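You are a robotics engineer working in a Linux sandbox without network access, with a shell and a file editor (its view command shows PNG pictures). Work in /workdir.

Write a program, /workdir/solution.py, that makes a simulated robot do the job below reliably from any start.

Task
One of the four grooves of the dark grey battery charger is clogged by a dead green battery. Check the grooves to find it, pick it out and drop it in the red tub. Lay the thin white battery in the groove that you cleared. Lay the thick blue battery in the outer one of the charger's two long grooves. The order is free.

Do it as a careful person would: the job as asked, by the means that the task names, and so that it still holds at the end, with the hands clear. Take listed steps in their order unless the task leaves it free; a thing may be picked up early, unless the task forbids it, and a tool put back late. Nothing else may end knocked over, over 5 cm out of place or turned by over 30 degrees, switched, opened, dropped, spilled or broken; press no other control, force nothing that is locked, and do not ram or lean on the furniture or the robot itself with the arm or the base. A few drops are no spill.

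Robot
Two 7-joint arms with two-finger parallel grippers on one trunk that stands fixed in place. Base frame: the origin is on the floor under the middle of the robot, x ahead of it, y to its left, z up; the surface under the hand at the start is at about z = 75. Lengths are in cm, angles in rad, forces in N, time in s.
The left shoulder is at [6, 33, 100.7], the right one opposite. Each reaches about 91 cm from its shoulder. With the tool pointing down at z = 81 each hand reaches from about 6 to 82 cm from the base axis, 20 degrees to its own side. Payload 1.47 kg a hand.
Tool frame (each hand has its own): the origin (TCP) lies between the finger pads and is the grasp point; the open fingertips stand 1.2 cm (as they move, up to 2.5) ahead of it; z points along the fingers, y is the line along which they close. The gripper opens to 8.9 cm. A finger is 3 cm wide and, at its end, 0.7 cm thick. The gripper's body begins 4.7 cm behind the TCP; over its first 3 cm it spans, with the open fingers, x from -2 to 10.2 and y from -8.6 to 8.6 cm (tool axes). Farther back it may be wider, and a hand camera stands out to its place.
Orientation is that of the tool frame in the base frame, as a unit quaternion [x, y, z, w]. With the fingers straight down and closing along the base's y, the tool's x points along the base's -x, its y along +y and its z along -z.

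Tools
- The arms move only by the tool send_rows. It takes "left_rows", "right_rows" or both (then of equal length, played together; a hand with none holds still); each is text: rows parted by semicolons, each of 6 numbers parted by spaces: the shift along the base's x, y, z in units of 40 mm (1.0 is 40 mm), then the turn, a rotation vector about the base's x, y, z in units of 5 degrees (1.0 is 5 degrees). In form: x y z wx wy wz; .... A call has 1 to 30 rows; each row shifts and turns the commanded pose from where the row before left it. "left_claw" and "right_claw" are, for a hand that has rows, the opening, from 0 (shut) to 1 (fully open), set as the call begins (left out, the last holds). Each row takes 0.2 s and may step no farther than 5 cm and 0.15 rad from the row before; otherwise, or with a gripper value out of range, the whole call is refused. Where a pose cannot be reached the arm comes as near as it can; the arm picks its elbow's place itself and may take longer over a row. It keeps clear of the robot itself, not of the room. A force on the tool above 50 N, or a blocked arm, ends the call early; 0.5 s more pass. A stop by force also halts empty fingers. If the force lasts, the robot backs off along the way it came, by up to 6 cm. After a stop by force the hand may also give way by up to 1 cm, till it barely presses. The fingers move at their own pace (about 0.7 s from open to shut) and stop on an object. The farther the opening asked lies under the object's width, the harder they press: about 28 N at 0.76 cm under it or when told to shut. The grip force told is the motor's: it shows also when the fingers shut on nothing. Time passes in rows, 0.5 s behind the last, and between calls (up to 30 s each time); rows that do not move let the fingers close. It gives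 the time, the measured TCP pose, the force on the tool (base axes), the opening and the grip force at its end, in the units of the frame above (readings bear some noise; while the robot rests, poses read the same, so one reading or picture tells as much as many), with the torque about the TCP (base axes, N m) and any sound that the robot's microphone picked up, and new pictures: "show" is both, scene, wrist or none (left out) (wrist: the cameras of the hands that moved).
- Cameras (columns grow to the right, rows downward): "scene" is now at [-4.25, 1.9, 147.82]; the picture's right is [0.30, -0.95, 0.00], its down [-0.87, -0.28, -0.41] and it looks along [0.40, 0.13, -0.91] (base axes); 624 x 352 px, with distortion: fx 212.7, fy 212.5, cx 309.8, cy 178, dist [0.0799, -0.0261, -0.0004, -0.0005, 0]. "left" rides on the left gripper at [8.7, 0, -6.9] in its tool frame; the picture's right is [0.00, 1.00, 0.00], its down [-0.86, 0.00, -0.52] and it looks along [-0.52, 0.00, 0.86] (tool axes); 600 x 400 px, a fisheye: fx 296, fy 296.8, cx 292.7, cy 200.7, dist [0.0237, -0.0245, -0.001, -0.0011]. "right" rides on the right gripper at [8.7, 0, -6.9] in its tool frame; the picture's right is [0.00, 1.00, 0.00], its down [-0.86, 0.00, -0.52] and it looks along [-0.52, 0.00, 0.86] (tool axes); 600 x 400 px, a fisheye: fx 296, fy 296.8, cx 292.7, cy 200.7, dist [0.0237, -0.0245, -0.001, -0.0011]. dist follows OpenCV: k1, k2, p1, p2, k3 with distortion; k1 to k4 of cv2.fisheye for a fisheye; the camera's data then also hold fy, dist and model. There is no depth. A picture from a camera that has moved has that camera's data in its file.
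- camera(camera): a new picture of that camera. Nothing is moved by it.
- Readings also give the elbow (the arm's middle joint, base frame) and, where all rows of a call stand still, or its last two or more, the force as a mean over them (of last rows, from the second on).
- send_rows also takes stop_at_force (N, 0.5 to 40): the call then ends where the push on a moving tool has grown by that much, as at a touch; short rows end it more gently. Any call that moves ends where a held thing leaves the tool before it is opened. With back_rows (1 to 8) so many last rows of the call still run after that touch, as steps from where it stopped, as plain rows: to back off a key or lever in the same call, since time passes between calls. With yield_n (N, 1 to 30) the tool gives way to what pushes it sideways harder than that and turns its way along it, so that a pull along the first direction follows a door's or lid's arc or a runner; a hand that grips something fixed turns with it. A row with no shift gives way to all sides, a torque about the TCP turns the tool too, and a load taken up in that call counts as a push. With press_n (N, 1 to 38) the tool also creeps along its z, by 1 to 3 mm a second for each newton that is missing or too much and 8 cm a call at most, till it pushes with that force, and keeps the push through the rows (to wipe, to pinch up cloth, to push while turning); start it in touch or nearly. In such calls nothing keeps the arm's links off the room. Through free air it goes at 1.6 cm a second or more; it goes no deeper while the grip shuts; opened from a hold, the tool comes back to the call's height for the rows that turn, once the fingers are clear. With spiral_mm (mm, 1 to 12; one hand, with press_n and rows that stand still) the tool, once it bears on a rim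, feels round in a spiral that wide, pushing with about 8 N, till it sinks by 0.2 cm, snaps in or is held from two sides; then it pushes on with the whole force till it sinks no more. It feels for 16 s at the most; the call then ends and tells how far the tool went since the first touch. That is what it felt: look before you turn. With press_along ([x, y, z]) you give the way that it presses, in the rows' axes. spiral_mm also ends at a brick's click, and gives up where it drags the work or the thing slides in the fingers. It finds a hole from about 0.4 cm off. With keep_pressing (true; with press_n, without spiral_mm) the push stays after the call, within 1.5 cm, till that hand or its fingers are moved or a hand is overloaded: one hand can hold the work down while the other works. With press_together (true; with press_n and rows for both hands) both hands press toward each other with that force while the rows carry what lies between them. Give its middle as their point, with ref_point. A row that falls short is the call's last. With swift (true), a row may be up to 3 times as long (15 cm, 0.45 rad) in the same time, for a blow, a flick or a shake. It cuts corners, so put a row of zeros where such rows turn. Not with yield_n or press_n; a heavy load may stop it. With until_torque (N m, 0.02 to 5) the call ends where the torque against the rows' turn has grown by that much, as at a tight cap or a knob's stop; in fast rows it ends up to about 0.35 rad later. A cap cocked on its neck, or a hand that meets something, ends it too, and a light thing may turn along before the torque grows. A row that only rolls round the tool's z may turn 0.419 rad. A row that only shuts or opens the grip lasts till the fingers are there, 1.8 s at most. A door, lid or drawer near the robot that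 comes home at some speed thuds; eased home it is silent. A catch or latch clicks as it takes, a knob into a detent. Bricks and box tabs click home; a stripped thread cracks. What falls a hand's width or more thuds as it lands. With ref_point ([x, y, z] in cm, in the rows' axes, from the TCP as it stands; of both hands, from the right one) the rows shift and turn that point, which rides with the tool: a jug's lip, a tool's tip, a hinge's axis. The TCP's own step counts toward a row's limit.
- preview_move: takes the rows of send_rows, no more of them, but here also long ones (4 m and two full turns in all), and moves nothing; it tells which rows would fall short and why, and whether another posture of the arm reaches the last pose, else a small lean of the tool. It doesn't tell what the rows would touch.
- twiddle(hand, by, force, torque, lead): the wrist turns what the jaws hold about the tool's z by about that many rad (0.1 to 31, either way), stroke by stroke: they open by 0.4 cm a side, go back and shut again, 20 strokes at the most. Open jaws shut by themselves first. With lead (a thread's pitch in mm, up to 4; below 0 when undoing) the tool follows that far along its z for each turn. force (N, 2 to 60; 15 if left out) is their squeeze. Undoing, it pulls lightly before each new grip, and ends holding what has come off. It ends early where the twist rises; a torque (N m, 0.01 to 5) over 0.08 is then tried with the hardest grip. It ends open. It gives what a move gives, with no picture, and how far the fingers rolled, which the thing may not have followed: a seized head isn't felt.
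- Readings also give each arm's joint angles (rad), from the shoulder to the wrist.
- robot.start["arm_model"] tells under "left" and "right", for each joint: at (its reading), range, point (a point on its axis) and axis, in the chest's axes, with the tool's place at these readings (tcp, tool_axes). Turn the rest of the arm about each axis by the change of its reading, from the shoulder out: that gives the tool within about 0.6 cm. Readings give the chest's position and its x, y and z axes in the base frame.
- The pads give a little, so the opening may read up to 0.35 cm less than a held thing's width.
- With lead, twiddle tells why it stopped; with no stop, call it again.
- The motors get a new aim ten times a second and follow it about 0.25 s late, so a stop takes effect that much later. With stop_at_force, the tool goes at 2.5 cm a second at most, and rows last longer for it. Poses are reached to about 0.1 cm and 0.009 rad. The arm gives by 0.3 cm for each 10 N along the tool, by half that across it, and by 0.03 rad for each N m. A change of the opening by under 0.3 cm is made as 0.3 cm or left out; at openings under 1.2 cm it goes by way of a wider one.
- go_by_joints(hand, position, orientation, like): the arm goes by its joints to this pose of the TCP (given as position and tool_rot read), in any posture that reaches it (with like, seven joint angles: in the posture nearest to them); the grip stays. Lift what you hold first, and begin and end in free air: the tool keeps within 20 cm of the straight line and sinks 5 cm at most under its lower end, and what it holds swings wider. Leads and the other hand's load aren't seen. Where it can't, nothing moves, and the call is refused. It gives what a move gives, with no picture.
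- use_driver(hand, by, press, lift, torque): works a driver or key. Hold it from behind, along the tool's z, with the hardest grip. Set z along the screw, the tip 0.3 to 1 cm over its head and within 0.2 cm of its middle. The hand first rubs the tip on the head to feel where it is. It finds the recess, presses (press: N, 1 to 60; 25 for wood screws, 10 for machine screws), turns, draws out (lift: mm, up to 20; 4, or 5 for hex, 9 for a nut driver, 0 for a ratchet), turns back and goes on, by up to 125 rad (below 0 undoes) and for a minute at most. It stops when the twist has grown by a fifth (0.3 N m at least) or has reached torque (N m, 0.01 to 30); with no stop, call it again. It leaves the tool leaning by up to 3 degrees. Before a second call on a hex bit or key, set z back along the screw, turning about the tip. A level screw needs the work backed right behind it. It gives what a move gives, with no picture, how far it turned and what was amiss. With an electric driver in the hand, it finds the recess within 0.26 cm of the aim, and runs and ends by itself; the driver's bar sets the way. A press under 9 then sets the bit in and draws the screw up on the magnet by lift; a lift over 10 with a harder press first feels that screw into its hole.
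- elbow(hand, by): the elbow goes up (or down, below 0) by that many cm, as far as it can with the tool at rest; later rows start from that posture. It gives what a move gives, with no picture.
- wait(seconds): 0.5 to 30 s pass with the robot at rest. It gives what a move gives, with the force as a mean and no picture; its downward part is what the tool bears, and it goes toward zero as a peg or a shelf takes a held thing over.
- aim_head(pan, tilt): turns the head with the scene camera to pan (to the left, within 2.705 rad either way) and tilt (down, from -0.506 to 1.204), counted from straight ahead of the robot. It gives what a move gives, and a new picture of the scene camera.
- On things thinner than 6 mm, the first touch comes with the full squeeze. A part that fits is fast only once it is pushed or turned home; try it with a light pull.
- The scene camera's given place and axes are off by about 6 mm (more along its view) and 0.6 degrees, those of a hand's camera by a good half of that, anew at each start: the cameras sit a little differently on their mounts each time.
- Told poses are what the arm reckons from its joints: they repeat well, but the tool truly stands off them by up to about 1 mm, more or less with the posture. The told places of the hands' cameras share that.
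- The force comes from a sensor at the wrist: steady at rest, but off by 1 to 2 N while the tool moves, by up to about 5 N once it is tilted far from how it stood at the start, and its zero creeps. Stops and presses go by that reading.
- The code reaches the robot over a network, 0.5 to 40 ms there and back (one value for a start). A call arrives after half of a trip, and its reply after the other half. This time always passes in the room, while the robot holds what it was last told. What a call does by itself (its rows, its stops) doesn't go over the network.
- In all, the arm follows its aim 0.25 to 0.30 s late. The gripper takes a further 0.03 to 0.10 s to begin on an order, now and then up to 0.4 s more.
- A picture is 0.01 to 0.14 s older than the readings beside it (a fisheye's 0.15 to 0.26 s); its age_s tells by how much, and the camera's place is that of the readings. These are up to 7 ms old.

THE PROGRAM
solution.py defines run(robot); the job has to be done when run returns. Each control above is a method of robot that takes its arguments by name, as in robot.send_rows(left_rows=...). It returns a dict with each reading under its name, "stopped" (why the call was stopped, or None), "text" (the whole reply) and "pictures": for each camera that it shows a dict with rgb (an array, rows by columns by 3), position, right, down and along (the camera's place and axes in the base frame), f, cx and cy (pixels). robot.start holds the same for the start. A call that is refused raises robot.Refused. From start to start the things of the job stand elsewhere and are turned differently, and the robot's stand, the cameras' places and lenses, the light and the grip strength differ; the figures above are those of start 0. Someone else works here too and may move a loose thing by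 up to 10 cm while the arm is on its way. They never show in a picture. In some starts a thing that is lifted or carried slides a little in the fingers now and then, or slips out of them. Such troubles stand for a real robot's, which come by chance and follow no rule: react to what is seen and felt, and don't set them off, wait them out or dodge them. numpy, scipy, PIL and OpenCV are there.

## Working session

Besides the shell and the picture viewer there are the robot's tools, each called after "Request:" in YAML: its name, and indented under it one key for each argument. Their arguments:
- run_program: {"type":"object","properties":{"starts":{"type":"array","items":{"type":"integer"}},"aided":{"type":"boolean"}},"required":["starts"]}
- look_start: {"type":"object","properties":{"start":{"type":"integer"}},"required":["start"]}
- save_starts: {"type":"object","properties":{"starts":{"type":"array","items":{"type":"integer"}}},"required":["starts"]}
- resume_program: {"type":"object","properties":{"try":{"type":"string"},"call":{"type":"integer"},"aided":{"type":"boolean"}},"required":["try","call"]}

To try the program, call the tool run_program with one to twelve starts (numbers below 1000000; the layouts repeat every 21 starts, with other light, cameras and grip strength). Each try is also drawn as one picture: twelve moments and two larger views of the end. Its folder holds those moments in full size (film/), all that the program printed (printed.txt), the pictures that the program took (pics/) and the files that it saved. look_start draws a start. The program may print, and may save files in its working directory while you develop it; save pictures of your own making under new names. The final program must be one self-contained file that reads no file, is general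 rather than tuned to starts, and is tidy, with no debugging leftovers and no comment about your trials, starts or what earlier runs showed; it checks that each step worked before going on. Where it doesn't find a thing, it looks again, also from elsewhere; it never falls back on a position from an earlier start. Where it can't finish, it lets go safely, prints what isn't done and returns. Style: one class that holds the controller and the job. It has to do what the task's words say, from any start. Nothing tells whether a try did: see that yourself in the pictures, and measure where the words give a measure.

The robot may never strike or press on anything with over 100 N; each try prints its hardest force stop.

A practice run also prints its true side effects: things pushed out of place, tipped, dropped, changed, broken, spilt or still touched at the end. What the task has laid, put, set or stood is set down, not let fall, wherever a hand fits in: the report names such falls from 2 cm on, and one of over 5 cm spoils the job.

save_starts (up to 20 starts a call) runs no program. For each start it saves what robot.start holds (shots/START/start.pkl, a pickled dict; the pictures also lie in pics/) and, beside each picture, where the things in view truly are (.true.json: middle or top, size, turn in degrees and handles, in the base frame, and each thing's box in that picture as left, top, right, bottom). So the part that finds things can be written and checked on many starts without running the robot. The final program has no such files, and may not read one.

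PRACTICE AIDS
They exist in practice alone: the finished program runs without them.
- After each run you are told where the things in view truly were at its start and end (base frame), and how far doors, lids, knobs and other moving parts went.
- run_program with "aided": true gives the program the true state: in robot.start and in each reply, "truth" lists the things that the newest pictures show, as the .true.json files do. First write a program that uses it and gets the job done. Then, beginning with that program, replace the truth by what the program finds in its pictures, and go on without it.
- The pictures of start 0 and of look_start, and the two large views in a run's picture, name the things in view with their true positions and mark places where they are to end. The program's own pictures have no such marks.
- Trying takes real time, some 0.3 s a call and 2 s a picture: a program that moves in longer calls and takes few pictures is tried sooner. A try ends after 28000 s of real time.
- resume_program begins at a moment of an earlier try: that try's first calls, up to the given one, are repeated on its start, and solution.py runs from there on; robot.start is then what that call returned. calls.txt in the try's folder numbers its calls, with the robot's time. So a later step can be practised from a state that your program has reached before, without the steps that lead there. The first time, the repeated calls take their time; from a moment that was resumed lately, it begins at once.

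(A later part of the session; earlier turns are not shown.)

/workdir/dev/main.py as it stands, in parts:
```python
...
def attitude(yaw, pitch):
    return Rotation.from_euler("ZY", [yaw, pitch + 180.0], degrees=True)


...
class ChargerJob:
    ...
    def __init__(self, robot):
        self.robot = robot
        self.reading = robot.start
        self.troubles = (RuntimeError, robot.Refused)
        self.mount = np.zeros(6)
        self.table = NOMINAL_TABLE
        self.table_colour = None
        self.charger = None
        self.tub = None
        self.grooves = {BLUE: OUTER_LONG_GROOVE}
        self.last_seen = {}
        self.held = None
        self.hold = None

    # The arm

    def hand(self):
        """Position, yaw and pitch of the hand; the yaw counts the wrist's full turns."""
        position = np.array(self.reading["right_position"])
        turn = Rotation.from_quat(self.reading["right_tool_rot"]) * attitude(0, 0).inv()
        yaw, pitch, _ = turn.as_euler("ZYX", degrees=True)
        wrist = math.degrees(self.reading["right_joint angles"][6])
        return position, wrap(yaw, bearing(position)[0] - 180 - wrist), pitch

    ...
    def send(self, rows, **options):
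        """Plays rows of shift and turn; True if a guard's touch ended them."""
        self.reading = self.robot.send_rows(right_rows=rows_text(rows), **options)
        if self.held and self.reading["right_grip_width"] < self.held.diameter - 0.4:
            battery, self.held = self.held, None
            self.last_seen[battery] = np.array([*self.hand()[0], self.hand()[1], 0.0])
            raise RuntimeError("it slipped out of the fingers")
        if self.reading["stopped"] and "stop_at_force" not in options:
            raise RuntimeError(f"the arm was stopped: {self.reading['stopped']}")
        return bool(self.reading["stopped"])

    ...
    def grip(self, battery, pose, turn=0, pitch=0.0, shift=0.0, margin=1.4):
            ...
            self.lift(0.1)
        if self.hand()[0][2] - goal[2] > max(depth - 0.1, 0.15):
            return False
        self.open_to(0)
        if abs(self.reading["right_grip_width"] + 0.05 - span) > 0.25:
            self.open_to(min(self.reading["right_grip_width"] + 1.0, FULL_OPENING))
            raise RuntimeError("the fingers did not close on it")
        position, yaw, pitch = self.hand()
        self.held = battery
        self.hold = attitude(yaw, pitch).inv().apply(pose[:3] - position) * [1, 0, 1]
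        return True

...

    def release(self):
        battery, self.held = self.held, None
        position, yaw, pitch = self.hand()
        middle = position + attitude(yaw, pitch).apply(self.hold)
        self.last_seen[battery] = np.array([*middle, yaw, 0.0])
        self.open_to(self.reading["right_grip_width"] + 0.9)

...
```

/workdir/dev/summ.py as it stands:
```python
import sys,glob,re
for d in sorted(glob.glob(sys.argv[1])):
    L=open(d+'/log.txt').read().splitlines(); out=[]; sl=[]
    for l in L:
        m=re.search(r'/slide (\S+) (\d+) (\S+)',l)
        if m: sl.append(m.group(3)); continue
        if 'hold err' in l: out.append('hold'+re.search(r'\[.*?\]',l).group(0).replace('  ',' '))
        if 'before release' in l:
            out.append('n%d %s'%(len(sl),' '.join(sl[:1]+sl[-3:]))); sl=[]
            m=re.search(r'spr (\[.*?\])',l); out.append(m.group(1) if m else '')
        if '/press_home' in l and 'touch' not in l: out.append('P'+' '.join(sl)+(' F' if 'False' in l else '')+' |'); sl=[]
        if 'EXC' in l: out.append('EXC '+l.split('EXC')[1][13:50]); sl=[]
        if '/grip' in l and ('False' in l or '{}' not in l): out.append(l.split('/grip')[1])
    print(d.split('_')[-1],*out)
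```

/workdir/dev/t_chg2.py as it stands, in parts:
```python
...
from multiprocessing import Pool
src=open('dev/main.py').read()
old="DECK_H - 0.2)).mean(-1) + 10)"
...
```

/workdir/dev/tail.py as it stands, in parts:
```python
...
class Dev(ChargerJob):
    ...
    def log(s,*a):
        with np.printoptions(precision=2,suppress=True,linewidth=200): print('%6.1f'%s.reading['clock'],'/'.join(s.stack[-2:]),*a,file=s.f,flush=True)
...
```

Request:
run_program:
  starts: [1,4,9,12,16,19]
  aided: true

```text
start 1: the program ran to its end; ended at 517 s after 248 calls; force stops 0; side effects: none; picture: runs/026_start1/film.png
truly, at the start (base frame, cm): alkaline AAA battery middle [60.0, -17.0, 78.1], turned 2.0 degrees; tub for used batteries top [34.6, 11.3, 75.2], turned 176.0 degrees; rechargeable AAA battery middle [39.9, -17.4, 75.5], turned 85.0 degrees; charger's right small bay top [59.9, -16.7, 76.8], turned -93.0 degrees; lithium battery middle [41.5, -6.5, 75.8], turned -26.0 degrees; charger's left big bay top [59.5, -5.2, 76.8], turned -93.0 degrees; tub for used batteries middle [34.6, 11.3, 78.5], turned 176.0 degrees; battery tester middle [56.0, 3.8, 76.7], turned -86.0 degrees; battery charger middle [57.0, -10.8, 76.7], turned -93.0 degrees
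truly, at the end (base frame, cm): alkaline AAA battery middle [34.4, 11.3, 75.7], turned -123.0 degrees; tub for used batteries top [34.6, 11.3, 75.2], turned 176.0 degrees; rechargeable AAA battery middle [60.1, -16.7, 77.3], turned -3.0 degrees; charger's right small bay top [60.0, -16.7, 76.8], turned -93.0 degrees; lithium battery middle [59.6, -5.2, 77.6], turned -3.0 degrees; charger's left big bay top [59.5, -5.2, 76.8], turned -93.0 degrees; battery spring middle [58.0, -13.1, 77.4], slid to -0.0 (shut 0.0, open 0.3); battery spring middle [56.1, -9.1, 77.7], slid to -0.0 (shut 0.0, open 0.3); battery charger middle [57.0, -10.8, 76.7], turned -93.0 degrees; battery spring middle [56.2, -5.1, 77.7], slid to 0.19 (shut 0.0, open 0.3); tray for rechargeables middle [60.0, -30.0, 75.7], turned -94.0 degrees; battery spring middle [57.2, 1.8, 77.4], slid to -0.0 (shut 0.0, open 0.3); battery spring middle [54.9, 5.6, 77.7], slid to -0.0 (shut 0.0, open 0.3); battery tester middle [56.0, 3.8, 76.7], turned -86.0 degrees; tray for lithium batteries middle [70.5, -29.0, 75.9], turned -87.0 degrees; tub for used batteries middle [34.6, 11.3, 78.5], turned 176.0 degrees
truly, parts that move: battery spring slides from 0 (shut) to 3 (open) mm: -0 at the start, -0 to 2 on the way, -0 at the end
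Green battery: it slipped out of the fingers.
White battery: it slipped out of the fingers.
White battery: it slipped out of the fingers.
Blue battery: it slipped out of the fingers.
t 517.4 pics 55

start 4: the program ran to its end; ended at 519 s after 240 calls; force stops 0; side effects: none; picture: runs/026_start4/film.png
truly, at the start (base frame, cm): alkaline AAA battery middle [60.0, -22.0, 78.1], turned 2.0 degrees; tub for used batteries top [27.7, -7.8, 75.2], turned 39.0 degrees; rechargeable AAA battery middle [49.7, -30.6, 75.5], turned 74.0 degrees; charger's right small bay top [59.9, -21.7, 76.8], turned -93.0 degrees; lithium battery middle [46.4, -10.6, 75.8], turned -98.0 degrees; charger's left big bay top [59.5, -10.2, 76.8], turned -93.0 degrees; tray for rechargeables middle [60.0, -35.0, 75.7], turned -94.0 degrees; battery spring middle [54.9, 0.6, 77.7], slid to -0.0 (shut 0.0, open 0.3); battery tester middle [56.0, -1.2, 76.7], turned -86.0 degrees; battery spring middle [56.3, -10.1, 77.7], slid to -0.0 (shut 0.0, open 0.3); battery spring middle [56.1, -14.1, 77.7], slid to -0.0 (shut 0.0, open 0.3); battery charger middle [57.0, -15.8, 76.7], turned -93.0 degrees; tray for lithium batteries middle [70.5, -34.0, 75.9], turned -87.0 degrees; tub for used batteries middle [27.7, -7.8, 78.5], turned 39.0 degrees; eraser middle [71.0, -0.5, 75.6], turned -65.0 degrees
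truly, at the end (base frame, cm): alkaline AAA battery middle [27.8, -8.0, 75.7], turned -132.0 degrees; tub for used batteries top [27.7, -7.8, 75.2], turned 39.0 degrees; rechargeable AAA battery middle [60.1, -21.6, 77.3], turned -3.0 degrees; charger's right small bay top [60.0, -21.7, 76.8], turned -93.0 degrees; lithium battery middle [59.6, -10.3, 77.6], turned 177.0 degrees; charger's left big bay top [59.5, -10.2, 76.8], turned -93.0 degrees; battery spring middle [56.1, -14.1, 77.7], slid to -0.0 (shut 0.0, open 0.3); battery spring middle [56.1, -10.1, 77.7], slid to 0.19 (shut 0.0, open 0.3); battery charger middle [57.0, -15.8, 76.7], turned -93.0 degrees; tub for used batteries middle [27.7, -7.8, 78.5], turned 39.0 degrees; battery spring middle [57.2, -3.2, 77.4], slid to -0.0 (shut 0.0, open 0.3); battery spring middle [54.9, 0.6, 77.7], slid to -0.0 (shut 0.0, open 0.3); battery tester middle [56.0, -1.2, 76.7], turned -86.0 degrees; tray for rechargeables middle [60.0, -35.0, 75.7], turned -94.0 degrees; tray for lithium batteries middle [70.5, -34.0, 75.9], turned -87.0 degrees; gold remote middle [33.5, 78.3, 75.9], turned -28.0 degrees
truly, parts that move: battery spring slides from 0 (shut) to 3 (open) mm: -0 at the start, -0 to 1.9 on the way, -0 at the end
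Green battery: it slipped out of the fingers.
White battery: it slipped out of the fingers.
Blue battery: it slipped out of the fingers.
t 519.0 pics 51

start 9: the program ran to its end; ended at 477 s after 234 calls; force stops 0; side effects: none; picture: runs/026_start9/film.png
truly, at the start (base frame, cm): alkaline AAA battery middle [60.0, -22.0, 78.1], turned 2.0 degrees; tub for used batteries top [45.6, 24.7, 75.2], turned -42.0 degrees; rechargeable AAA battery middle [29.7, -25.7, 75.5], turned -111.0 degrees; charger's right small bay top [59.9, -21.7, 76.8], turned -93.0 degrees; lithium battery middle [34.2, -6.9, 75.8], turned -76.0 degrees; charger's left big bay top [59.5, -10.2, 76.8], turned -93.0 degrees; battery charger middle [57.0, -15.8, 76.7], turned -93.0 degrees; tub for used batteries middle [45.6, 24.7, 78.5], turned -42.0 degrees; tray for rechargeables middle [60.0, -35.0, 75.7], turned -94.0 degrees; battery tester middle [56.0, -1.2, 76.7], turned -86.0 degrees
truly, at the end (base frame, cm): alkaline AAA battery middle [45.0, 25.2, 75.7], turned -131.0 degrees; tub for used batteries top [45.6, 24.7, 75.2], turned -42.0 degrees; rechargeable AAA battery middle [60.1, -21.6, 77.3], turned -3.0 degrees; charger's right small bay top [60.0, -21.7, 76.8], turned -93.0 degrees; lithium battery middle [59.6, -10.1, 77.6], turned -3.0 degrees; charger's left big bay top [59.5, -10.2, 76.8], turned -93.0 degrees; battery spring middle [56.1, -14.1, 77.7], slid to -0.0 (shut 0.0, open 0.3); battery spring middle [56.2, -10.1, 77.7], slid to 0.19 (shut 0.0, open 0.3); battery charger middle [57.0, -15.8, 76.7], turned -93.0 degrees; battery spring middle [57.2, -3.2, 77.4], slid to -0.0 (shut 0.0, open 0.3); battery spring middle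 [54.9, 0.6, 77.7], slid to -0.0 (shut 0.0, open 0.3); battery tester middle [56.0, -1.2, 76.7], turned -86.0 degrees; tray for rechargeables middle [60.0, -35.0, 75.7], turned -94.0 degrees; minus key middle [31.1, 75.8, 76.9], slid to -0.0 (shut 0.0, open 0.1); plus key middle [32.7, 74.9, 76.9], slid to -0.0 (shut 0.0, open 0.1); tray for lithium batteries middle [70.5, -34.0, 75.9], turned -87.0 degrees
truly, parts that move: minus key slides from 0 (shut) to 1 (open) mm: -0 at the start, -0 to -0 on the way, -0 at the end; plus key slides from 0 (shut) to 1 (open) mm: -0 at the start, -0 to -0 on the way, -0 at the end; battery spring slides from 0 (shut) to 3 (open) mm: -0 at the start, -0 to 1.9 on the way, -0 at the end; timer key slides from 0 (shut) to 1 (open) mm: -0 at the start, -0 to -0 on the way, -0 at the end; clean key slides from 0 (shut) to 1 (open) mm: -0 at the start, -0 to -0 on the way, -0 at the end; lock key slides from 0 (shut) to 1 (open) mm: -0 at the start, -0 to -0 on the way, -0 at the end
Green battery: it slipped out of the fingers.
White battery: it slipped out of the fingers.
Blue battery: it slipped out of the fingers.
t 476.8 pics 53

start 12: the program ran to its end; ended at 489 s after 239 calls; force stops 0; side effects: none; picture: runs/026_start12/film.png
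truly, at the start (base frame, cm): alkaline AAA battery middle [60.0, -22.0, 78.1], turned 2.0 degrees; tub for used batteries top [34.7, 17.9, 75.2], turned -148.0 degrees; rechargeable AAA battery middle [30.9, -20.9, 75.5], turned 149.0 degrees; charger's right small bay top [59.9, -21.7, 76.8], turned -93.0 degrees; lithium battery middle [31.8, 0.2, 75.8], turned -35.0 degrees; charger's left big bay top [59.5, -10.2, 76.8], turned -93.0 degrees; tub for used batteries middle [34.7, 17.9, 78.5], turned -148.0 degrees; battery tester middle [56.0, -1.2, 76.7], turned -86.0 degrees; battery charger middle [57.0, -15.8, 76.7], turned -93.0 degrees
truly, at the end (base frame, cm): alkaline AAA battery middle [34.8, 17.8, 75.7], turned -117.0 degrees; tub for used batteries top [34.7, 17.9, 75.2], turned -148.0 degrees; rechargeable AAA battery middle [60.0, -21.6, 77.3], turned -3.0 degrees; charger's right small bay top [60.0, -21.7, 76.8], turned -93.0 degrees; lithium battery middle [59.6, -10.2, 77.6], turned -3.0 degrees; charger's left big bay top [59.5, -10.2, 76.8], turned -93.0 degrees; battery spring middle [56.1, -14.1, 77.7], slid to -0.0 (shut 0.0, open 0.3); battery spring middle [56.1, -10.1, 77.7], slid to 0.19 (shut 0.0, open 0.3); battery charger middle [57.0, -15.8, 76.7], turned -93.0 degrees; battery spring middle [57.2, -3.2, 77.4], slid to -0.0 (shut 0.0, open 0.3); battery spring middle [54.9, 0.6, 77.7], slid to -0.0 (shut 0.0, open 0.3); battery tester middle [56.0, -1.2, 76.7], turned -86.0 degrees; tray for rechargeables middle [60.0, -35.0, 75.7], turned -94.0 degrees; minus key middle [31.1, 75.8, 76.9], slid to -0.0 (shut 0.0, open 0.1); plus key middle [32.7, 74.9, 76.9], slid to -0.0 (shut 0.0, open 0.1); mode key middle [32.9, 79.5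, 76.9], slid to -0.0 (shut 0.0, open 0.1)
truly, parts that move: minus key slides from 0 (shut) to 1 (open) mm: -0 at the start, -0 to -0 on the way, -0 at the end; plus key slides from 0 (shut) to 1 (open) mm: -0 at the start, -0 to -0 on the way, -0 at the end; mode key slides from 0 (shut) to 1 (open) mm: -0 at the start, -0 to -0 on the way, -0 at the end; fan key slides from 0 (shut) to 1 (open) mm: -0 at the start, -0 to -0 on the way, -0 at the end; power key slides from 0 (shut) to 1 (open) mm: -0 at the start, -0 to -0 on the way, -0 at the end; battery spring slides from 0 (shut) to 3 (open) mm: -0 at the start, -0 to 1.9 on the way, -0 at the end; timer key slides from 0 (shut) to 1 (open) mm: -0 at the start, -0 to -0 on the way, -0 at the end; clean key slides from 0 (shut) to 1 (open) mm: -0 at the start, -0 to -0 on the way, -0 at the end
Green battery: it slipped out of the fingers.
White battery: it slipped out of the fingers.
Blue battery: it slipped out of the fingers.
t 489.2 pics 55

start 16: the program ran to its end; ended at 500 s after 240 calls; force stops 0; side effects: none; picture: runs/026_start16/film.png
truly, at the start (base frame, cm): alkaline AAA battery middle [60.0, -17.0, 78.1], turned 2.0 degrees; tub for used batteries top [25.9, 28.7, 75.2], turned 15.0 degrees; rechargeable AAA battery middle [33.6, -18.1, 75.5], turned 111.0 degrees; charger's right small bay top [59.9, -16.7, 76.8], turned -93.0 degrees; lithium battery middle [27.2, -4.0, 75.8], turned 154.0 degrees; charger's left big bay top [59.5, -5.2, 76.8], turned -93.0 degrees; tray for rechargeables middle [60.0, -30.0, 75.7], turned -94.0 degrees; tub for used batteries middle [25.9, 28.7, 78.5], turned 15.0 degrees; battery charger middle [57.0, -10.8, 76.7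], turned -93.0 degrees; battery tester middle [56.0, 3.8, 76.7], turned -86.0 degrees; tray for lithium batteries middle [70.5, -29.0, 75.9], turned -87.0 degrees
truly, at the end (base frame, cm): alkaline AAA battery middle [25.8, 28.9, 75.7], turned 73.0 degrees; tub for used batteries top [25.9, 28.7, 75.2], turned 15.0 degrees; rechargeable AAA battery middle [60.1, -16.5, 77.3], turned -3.0 degrees; charger's right small bay top [60.0, -16.6, 76.8], turned -93.0 degrees; lithium battery middle [59.6, -5.0, 77.6], turned -3.0 degrees; charger's left big bay top [59.5, -5.1, 76.8], turned -93.0 degrees; battery spring middle [58.0, -13.0, 77.4], slid to -0.0 (shut 0.0, open 0.3); battery spring middle [56.1, -9.0, 77.7], slid to -0.0 (shut 0.0, open 0.3); battery charger middle [57.0, -10.7, 76.7], turned -93.0 degrees; battery spring middle [56.1, -4.9, 77.7], slid to 0.19 (shut 0.0, open 0.3); tray for rechargeables middle [60.0, -30.0, 75.7], turned -94.0 degrees; battery spring middle [57.2, 1.8, 77.4], slid to -0.0 (shut 0.0, open 0.3); battery spring middle [54.9, 5.6, 77.7], slid to -0.0 (shut 0.0, open 0.3); battery tester middle [56.0, 3.8, 76.7], turned -86.0 degrees; tray for lithium batteries middle [70.5, -29.0, 75.9], turned -87.0 degrees; minus key middle [31.1, 80.8, 76.9], slid to -0.0 (shut 0.0, open 0.1)
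truly, parts that move: minus key slides from 0 (shut) to 1 (open) mm: -0 at the start, -0 to -0 on the way, -0 at the end; plus key slides from 0 (shut) to 1 (open) mm: -0 at the start, -0 to -0 on the way, -0 at the end; mode key slides from 0 (shut) to 1 (open) mm: -0 at the start, -0 to -0 on the way, -0 at the end; power key slides from 0 (shut) to 1 (open) mm: -0 at the start, -0 to -0 on the way, -0 at the end; battery spring slides from 0 (shut) to 3 (open) mm: -0 at the start, -0 to 2.1 on the way, -0 at the end; battery cover slides from 0 (shut) to 54 (open) mm: 0 at the start, 0 to 0 on the way, 0 at the end
Green battery: it slipped out of the fingers.
White battery: it slipped out of the fingers.
Blue battery: it slipped out of the fingers.
t 499.6 pics 56

start 19: the program ran to its end; ended at 489 s after 237 calls; force stops 0; side effects: none; picture: runs/026_start19/film.png
truly, at the start (base frame, cm): alkaline AAA battery middle [60.0, -17.0, 78.1], turned 2.0 degrees; tub for used batteries top [32.2, 34.0, 75.2], turned 125.0 degrees; rechargeable AAA battery middle [45.2, -22.0, 75.5], turned 139.0 degrees; charger's right small bay top [59.9, -16.7, 76.8], turned -93.0 degrees; lithium battery middle [41.1, 0.5, 75.8], turned 21.0 degrees; charger's left big bay top [59.5, -5.2, 76.8], turned -93.0 degrees; tub for used batteries middle [32.2, 34.0, 78.5], turned 125.0 degrees; battery tester middle [56.0, 3.8, 76.7], turned -86.0 degrees; battery charger middle [57.0, -10.8, 76.7], turned -93.0 degrees
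truly, at the end (base frame, cm): alkaline AAA battery middle [32.3, 33.9, 75.7], turned -111.0 degrees; tub for used batteries top [32.2, 34.0, 75.2], turned 125.0 degrees; rechargeable AAA battery middle [60.1, -16.6, 77.3], turned -3.0 degrees; charger's right small bay top [60.0, -16.7, 76.8], turned -93.0 degrees; lithium battery middle [59.6, -5.1, 77.6], turned -3.0 degrees; charger's left big bay top [59.5, -5.2, 76.8], turned -93.0 degrees; battery spring middle [58.0, -13.1, 77.4], slid to -0.0 (shut 0.0, open 0.3); battery spring middle [56.1, -9.1, 77.7], slid to -0.0 (shut 0.0, open 0.3); battery charger middle [57.0, -10.8, 76.7], turned -93.0 degrees; battery spring middle [56.1, -5.1, 77.7], slid to 0.19 (shut 0.0, open 0.3); tray for rechargeables middle [60.0, -30.0, 75.7], turned -94.0 degrees; battery spring middle [57.2, 1.8, 77.4], slid to -0.0 (shut 0.0, open 0.3); battery spring middle [54.9, 5.6, 77.7], slid to -0.0 (shut 0.0, open 0.3); battery tester middle [56.0, 3.8, 76.7], turned -86.0 degrees; tray for lithium batteries middle [70.5, -29.0, 75.9], turned -87.0 degrees; minus key middle [31.1, 80.8, 76.9], slid to -0.0 (shut 0.0, open 0.1)
truly, parts that move: minus key slides from 0 (shut) to 1 (open) mm: -0 at the start, -0 to -0 on the way, -0 at the end; plus key slides from 0 (shut) to 1 (open) mm: -0 at the start, -0 to -0 on the way, -0 at the end; fan key slides from 0 (shut) to 1 (open) mm: -0 at the start, -0 to -0 on the way, -0 at the end; mode key slides from 0 (shut) to 1 (open) mm: -0 at the start, -0 to -0 on the way, -0 at the end; power key slides from 0 (shut) to 1 (open) mm: -0 at the start, -0 to -0 on the way, -0 at the end; battery spring slides from 0 (shut) to 3 (open) mm: -0 at the start, -0 to 1.9 on the way,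 -0 at the end; battery cover slides from 0 (shut) to 54 (open) mm: 0 at the start, 0 to 0 on the way, 0 at the end
Green battery: it slipped out of the fingers.
White battery: it slipped out of the fingers.
Blue battery: it slipped out of the fingers.
t 489.2 pics 54
```

```bash
cd /workdir && echo == 4; grep -E 'DROPPED|EXC|load/pick|load/find|press_home (T|F)' runs/026_start4/log.txt | cut -c1-170 | tail -9; echo == 1;  grep -E 'DROPPED|EXC|load/pick|load/find|/grip' runs/026_start1/log.txt | cut -c1-170 | sed -n 5,16p; ls runs/026_start4 | tail -22 | tr '\n' ' '; python3 dev/summ.py 'runs/026_*' | sed -E 's/EXC \(.it slipped[^[]*\[ *[0-9]?/S/g; s/hold\[[^]]*\]//g'
```

```text
== 4
 341.4 load/pick True [ 46.47 -10.63  75.86 261.37   0.  ] hold [ 0.04 -0.    2.01] 1.61 [  0.07  -0.03   0.06 359.37   0.  ]
 348.7 insert/hover_over_groove DROPPED at [-1.18  5.74  7.9 ] true uvh [-2.2   3.69  3.3 ] yaw -4 tilt 143.0 spr [0.19] chg [ 57.  -15.8  75.   -3. ]
 350.5 insert/hover_over_groove EXC RuntimeError('it slipped out of the fingers') [ 56.21 -10.09  82.93  -3.09  -0.11] [ 0.64  0.45 -0.23  1.88  0.13  0.83 -2.75]
 363.0 load/find blue [ 54.99 -12.08  78.06  -7.02   0.  ] [  -0.01   -0.08   -0.24   -0.02 -143.  ]
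 406.3 load/pick False [ 55.01 -12.08  78.14  -6.38  10.96] hold [1.08 0.   1.78] 6.53 [   0.01   -0.08   -0.16    0.62 -132.04]
 435.3 load/find blue [  42.68  -21.08   75.86 -186.86    0.  ] [  -0.02    0.02    0.06 -179.86 -144.  ]
 452.6 load/pick True [  42.63  -21.09   75.86 -186.9     0.  ] hold [-0.11 -0.    2.  ] 1.61 [  -0.07    0.01    0.06 -179.9  -144.  ]
 496.4 load/find blue [ 59.74 -10.34  78.06  -3.71   0.  ] [   0.14   -0.14   -0.34 -180.71 -143.  ]
 512.5 load/press_home True true uvh [2.31 5.63 2.6 ] yaw -180 tilt 147.0 spr [0.19, 0.19] chg [ 57.  -15.8  75.   -3. ]
== 1
 132.2 load/find white [ 39.81 -17.45  75.56  85.33   0.  ] [-0.09 -0.05  0.06  0.33  0.  ]
 150.3 pick/grip True {} tips 0.34
 152.3 load/pick True [ 39.83 -17.43  75.56  85.2    0.  ] hold [-0.03 -0.    2.32] 1.01 [-0.07 -0.03  0.06  0.2   0.  ]
 154.6 hover_over_groove/carry EXC RuntimeError('it slipped out of the fingers') [  41.23  -17.15   82.15 -218.17   -0.15] [-0.16 -0.02  0.59  2.54  0.02  0.62  1.07]
 172.3 load/find white [  37.02  -21.36   75.56 -221.17    0.  ] [  -0.08   -0.06    0.06 -360.17  -23.  ]
 189.6 pick/grip True {} tips 0.37
 191.6 load/pick True [  37.01  -21.35   75.56 -221.27    0.  ] hold [-0.01 -0.    2.35] 1.01 [  -0.09   -0.05    0.06 -360.27  -23.  ]
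 201.5 insert/hover_over_groove DROPPED at [-4.34 -5.73  7.82] true uvh [-4.53 -5.34  2.4 ] yaw -1 tilt 0.0 spr [] chg [ 57.  -10.8  75.   -3. ]
 203.3 insert/hover_over_groove EXC RuntimeError('it slipped out of the fingers') [ 52.27 -16.35  82.86  -2.98   0.11] [-0.44  0.39  0.82  2.12 -0.4   0.8  -2.46]
 216.2 load/find white [ 52.15 -15.93  77.76  -3.96   0.  ] [-0.05 -0.03  0.36  0.04  0.  ]
 231.8 pick/grip True {} tips 1.90
 233.4 load/pick False [ 52.13 -15.93  77.29  -3.85   0.89] hold [ 0.01 -0.    2.15] 1.01 [-0.07 -0.03 -0.11  0.15  0.89]
37_inspect.pkl 38_pick.pkl 39_hover_over_groove.pkl 40_sight_charger.pkl 41_inspect.pkl 42_pick.pkl 43_sight_charger.pkl 44_inspect.pkl 45_pick.pkl 46_sight_charger.pkl 47_release.pkl 48_insert.pkl 49_sight_charger.pkl 50_inspect.pkl 51_press_home.pkl calls.txt film film.png log.txt pics printed.txt solution.py start1 S SS  n10 0.50 0.26 -0.01 -0.02 [0.18] P2.68 | S5  n11 0.60 0.35 0.01 -0.02 [0.17, 0.19] P3.29 |
start12 S S  n10 0.40 0.20 0.01 -0.03 [0.18] P2.68 | S0  n10 0.64 0.43 0.02 -0.01 [0.18, 0.18] P3.29 |
start16 S S  n11 0.57 0.22 0.02 -0.04 [0.19] P2.66 | S2  n9 0.79 0.61 0.16 0.00 [0.18, 0.18] P3.30 |
start19 S S  n11 0.42 0.17 -0.01 -0.02 [0.18] P2.67 | S2  n9 0.71 0.52 0.01 -0.03 [0.17, 0.19] P3.29 |
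start4 S S  n10 0.42 0.21 -0.01 -0.03 [0.18] P2.66 | S  False {} tips 3.47  False {'margin': 0.6} tips 3.50  True {'turn': 90, 'shift': 1.1} tips 2.40  n9 0.68 0.29 -0.04 -0.05 [0.1, 0.19] P3.24 |
start9 S S  n9 0.41 0.17 0.01 -0.05 [0.19] P2.67 | S4  n10 0.67 0.34 0.01 -0.03 [0.17, 0.19] P3.27 |
```

```bash
cd /workdir && python3 - <<'EOF'
import glob,re
for c,w in (('white',(0.9,1.15)),('blue',(1.5,1.7))):
    out=[]
    for f in sorted(glob.glob('runs/0(18)'.replace('0(18)','018')+'_*/log.txt')+glob.glob('runs/019_*/log.txt')+glob.glob('runs/02[456]_*/log.txt')):
        L=open(f).read().splitlines()
        for i,l in enumerate(L):
            m=re.search(r'load/pick True \[(.*?)\] hold \[(.*?)\] (\S+)',l)
            if m and w[0]<float(m.group(3))<w[1]:
                p=[float(x) for x in m.group(1).split()]; h=[float(x) for x in m.group(2).split()]
                nxt=' '.join(L[i+1:i+4]); out.append((h[2],float(m.group(3)),round(p[0]),round(p[1]),round(p[3]),'S' if 'slipped' in nxt and 'DROPPED' not in nxt else ''))
    print(c,*['%.2f/%.2f%s'%(o[0],o[1],o[5]) for o in sorted(out)])
    print([o for o in sorted(out)[-8:]])
EOF
```

```text
white 2.14/1.00 2.15/1.01 2.15/1.03 2.15/1.04 2.15/1.04 2.16/1.03 2.16/1.03 2.17/0.99 2.17/1.03 2.17/1.04 2.17/1.05 2.17/1.05 2.18/1.03 2.18/1.04 2.18/1.04 2.19/1.04S 2.19/1.04 2.19/1.04 2.19/1.05 2.20/1.03 2.20/1.04 2.20/1.04 2.20/1.04 2.20/1.05 2.21/1.04S 2.21/1.05 2.22/1.05 2.22/1.05 2.22/1.05 2.24/1.04 2.25/1.04 2.27/1.03 2.27/1.03 2.27/1.04 2.27/1.05 2.29/1.04 2.30/1.04 2.32/1.00 2.32/1.01S 2.33/0.99 2.33/1.01 2.35/1.01 2.36/0.99
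[(2.29, 1.04, 33, -15, 257, ''), (2.3, 1.04, 33, -16, 58, ''), (2.32, 1.0, 44, -11, 2, ''), (2.32, 1.01, 40, -17, 85, 'S'), (2.33, 0.99, 53, -17, 257, ''), (2.33, 1.01, 40, -18, 85, ''), (2.35, 1.01, 37, -21, -221, ''), (2.36, 0.99, 32, -13, 157, '')]
blue 1.91/1.60 1.93/1.60 1.97/1.60 1.98/1.60 1.99/1.60 1.99/1.60 1.99/1.60 2.00/1.60 2.00/1.61 2.01/1.60 2.01/1.60 2.01/1.60 2.01/1.61 2.01/1.61 2.02/1.60 2.02/1.61 2.02/1.61 2.03/1.60 2.03/1.60 2.03/1.60 2.04/1.59 2.04/1.60 2.04/1.61 2.05/1.58 2.05/1.60 2.05/1.61 2.06/1.60 2.07/1.60 2.08/1.59 2.08/1.60 2.08/1.60 2.09/1.61 2.09/1.61 2.11/1.60 2.14/1.60 2.15/1.60 2.15/1.61 2.16/1.60 2.18/1.59 2.18/1.59 2.18/1.60
[(2.11, 1.6, 43, -16, -7, ''), (2.14, 1.6, 36, 11, 218, ''), (2.15, 1.6, 32, 0, 325, ''), (2.15, 1.61, 36, -6, 27, ''), (2.16, 1.6, 34, -7, 284, ''), (2.18, 1.59, 38, 4, 273, ''), (2.18, 1.59, 41, -3, 336, ''), (2.18, 1.6, 41, 0, 21, '')]
```

```bash
cd /workdir && awk '$2>136 && $2<153' runs/026_start1/calls.txt; echo; awk '$2>128 && $2<144' runs/024_start53/calls.txt; python3 - <<'EOF'
import glob,re,pickle,numpy as np
for f in ['runs/026_start1/log.txt','runs/025_start6/log.txt','runs/025_start3/log.txt']:
    print([l[:150] for l in open(f) if 'hold err' in l][:1], [l[:60] for l in open(f) if 'table' in l])
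EOF
```

```text
67 138.9 s send_rows
68 141.7 s send_rows
69 141.7 s camera
70 144.2 s send_rows
71 148.6 s send_rows
72 150.3 s send_rows
73 152.3 s send_rows

63 130.6 s send_rows
64 133.3 s send_rows
65 133.3 s camera
66 135.5 s send_rows
67 139.8 s send_rows
68 141.8 s send_rows
69 143.8 s send_rows
[' 282.5 insert/hover_over_groove hold err [-0.04  0.01  0.04] yaw -0.1353501241596291 tilt 0.0 [ 0.13  0.46  0.18  1.83 -0.1   0.86 -2.73]\n'] ['  40.5 calibrate table 75.03999999999999 mount [ 0.24 -0.07 ']
[' 243.2 insert/hover_over_groove hold err [ 0.11 -0.05  0.1 ] yaw -0.021404906338005958 tilt 48.0 [ 0.09  0.54  0.34  1.74 -0.21  0.91 -2.58]\n'] ['  40.5 calibrate table 75.1 mount [-0.2   0.32 -0.09 -0.1  -']
[' 222.5 insert/hover_over_groove hold err [0.2  0.08 0.08] yaw 179.7503421846434 tilt 146.0 [ 0.17  0.53  0.24  1.73 -0.16  0.91 -2.62]\n'] ['  39.4 calibrate table 75.03999999999999 mount [-0.15  0.13 ']
```

```bash
cd /workdir && python3 - <<'EOF'
s=open('dev/main.py').read()
def rep(a,b):
    global s
    assert s.count(a)==1,a
    s=s.replace(a,b)
rep('''        self.hold = None
''','''        self.hold = None
        self.hold_turn = 0
''')
rep('''            battery, self.held = self.held, None
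            self.last_seen[battery] = np.array([*self.hand()[0], self.hand()[1], 0.0])
            raise''','''            self.note_hand_empty()
            raise''')
rep('''        self.held = battery
        self.hold =''','''        self.held, self.hold_turn = battery, turn
        self.hold =''')
rep('''    def release(self):
        battery, self.held = self.held, None
        position, yaw, pitch = self.hand()
        middle = position + attitude(yaw, pitch).apply(self.hold)
        self.last_seen[battery] = np.array([*middle, yaw, 0.0])
''','''    def note_hand_empty(self):
        """Remembers where the battery left the fingers, and which way it pointed."""
        position, yaw, pitch = self.hand()
        middle = position + attitude(yaw, pitch).apply(self.hold)
        self.last_seen[self.held] = np.array([*middle, yaw - self.hold_turn, 0.0])
        self.held = None

    def release(self):
        self.note_hand_empty()
''')
open('dev/main.py','w').write(s)
EOF
cp dev/main.py solution.py; cp dev/main.py dev/main_v3.py; python3 -c "import solution"; grep -nE 'pickle|open\(|truth|start [0-9]' solution.py
```

```text
(no output)
```

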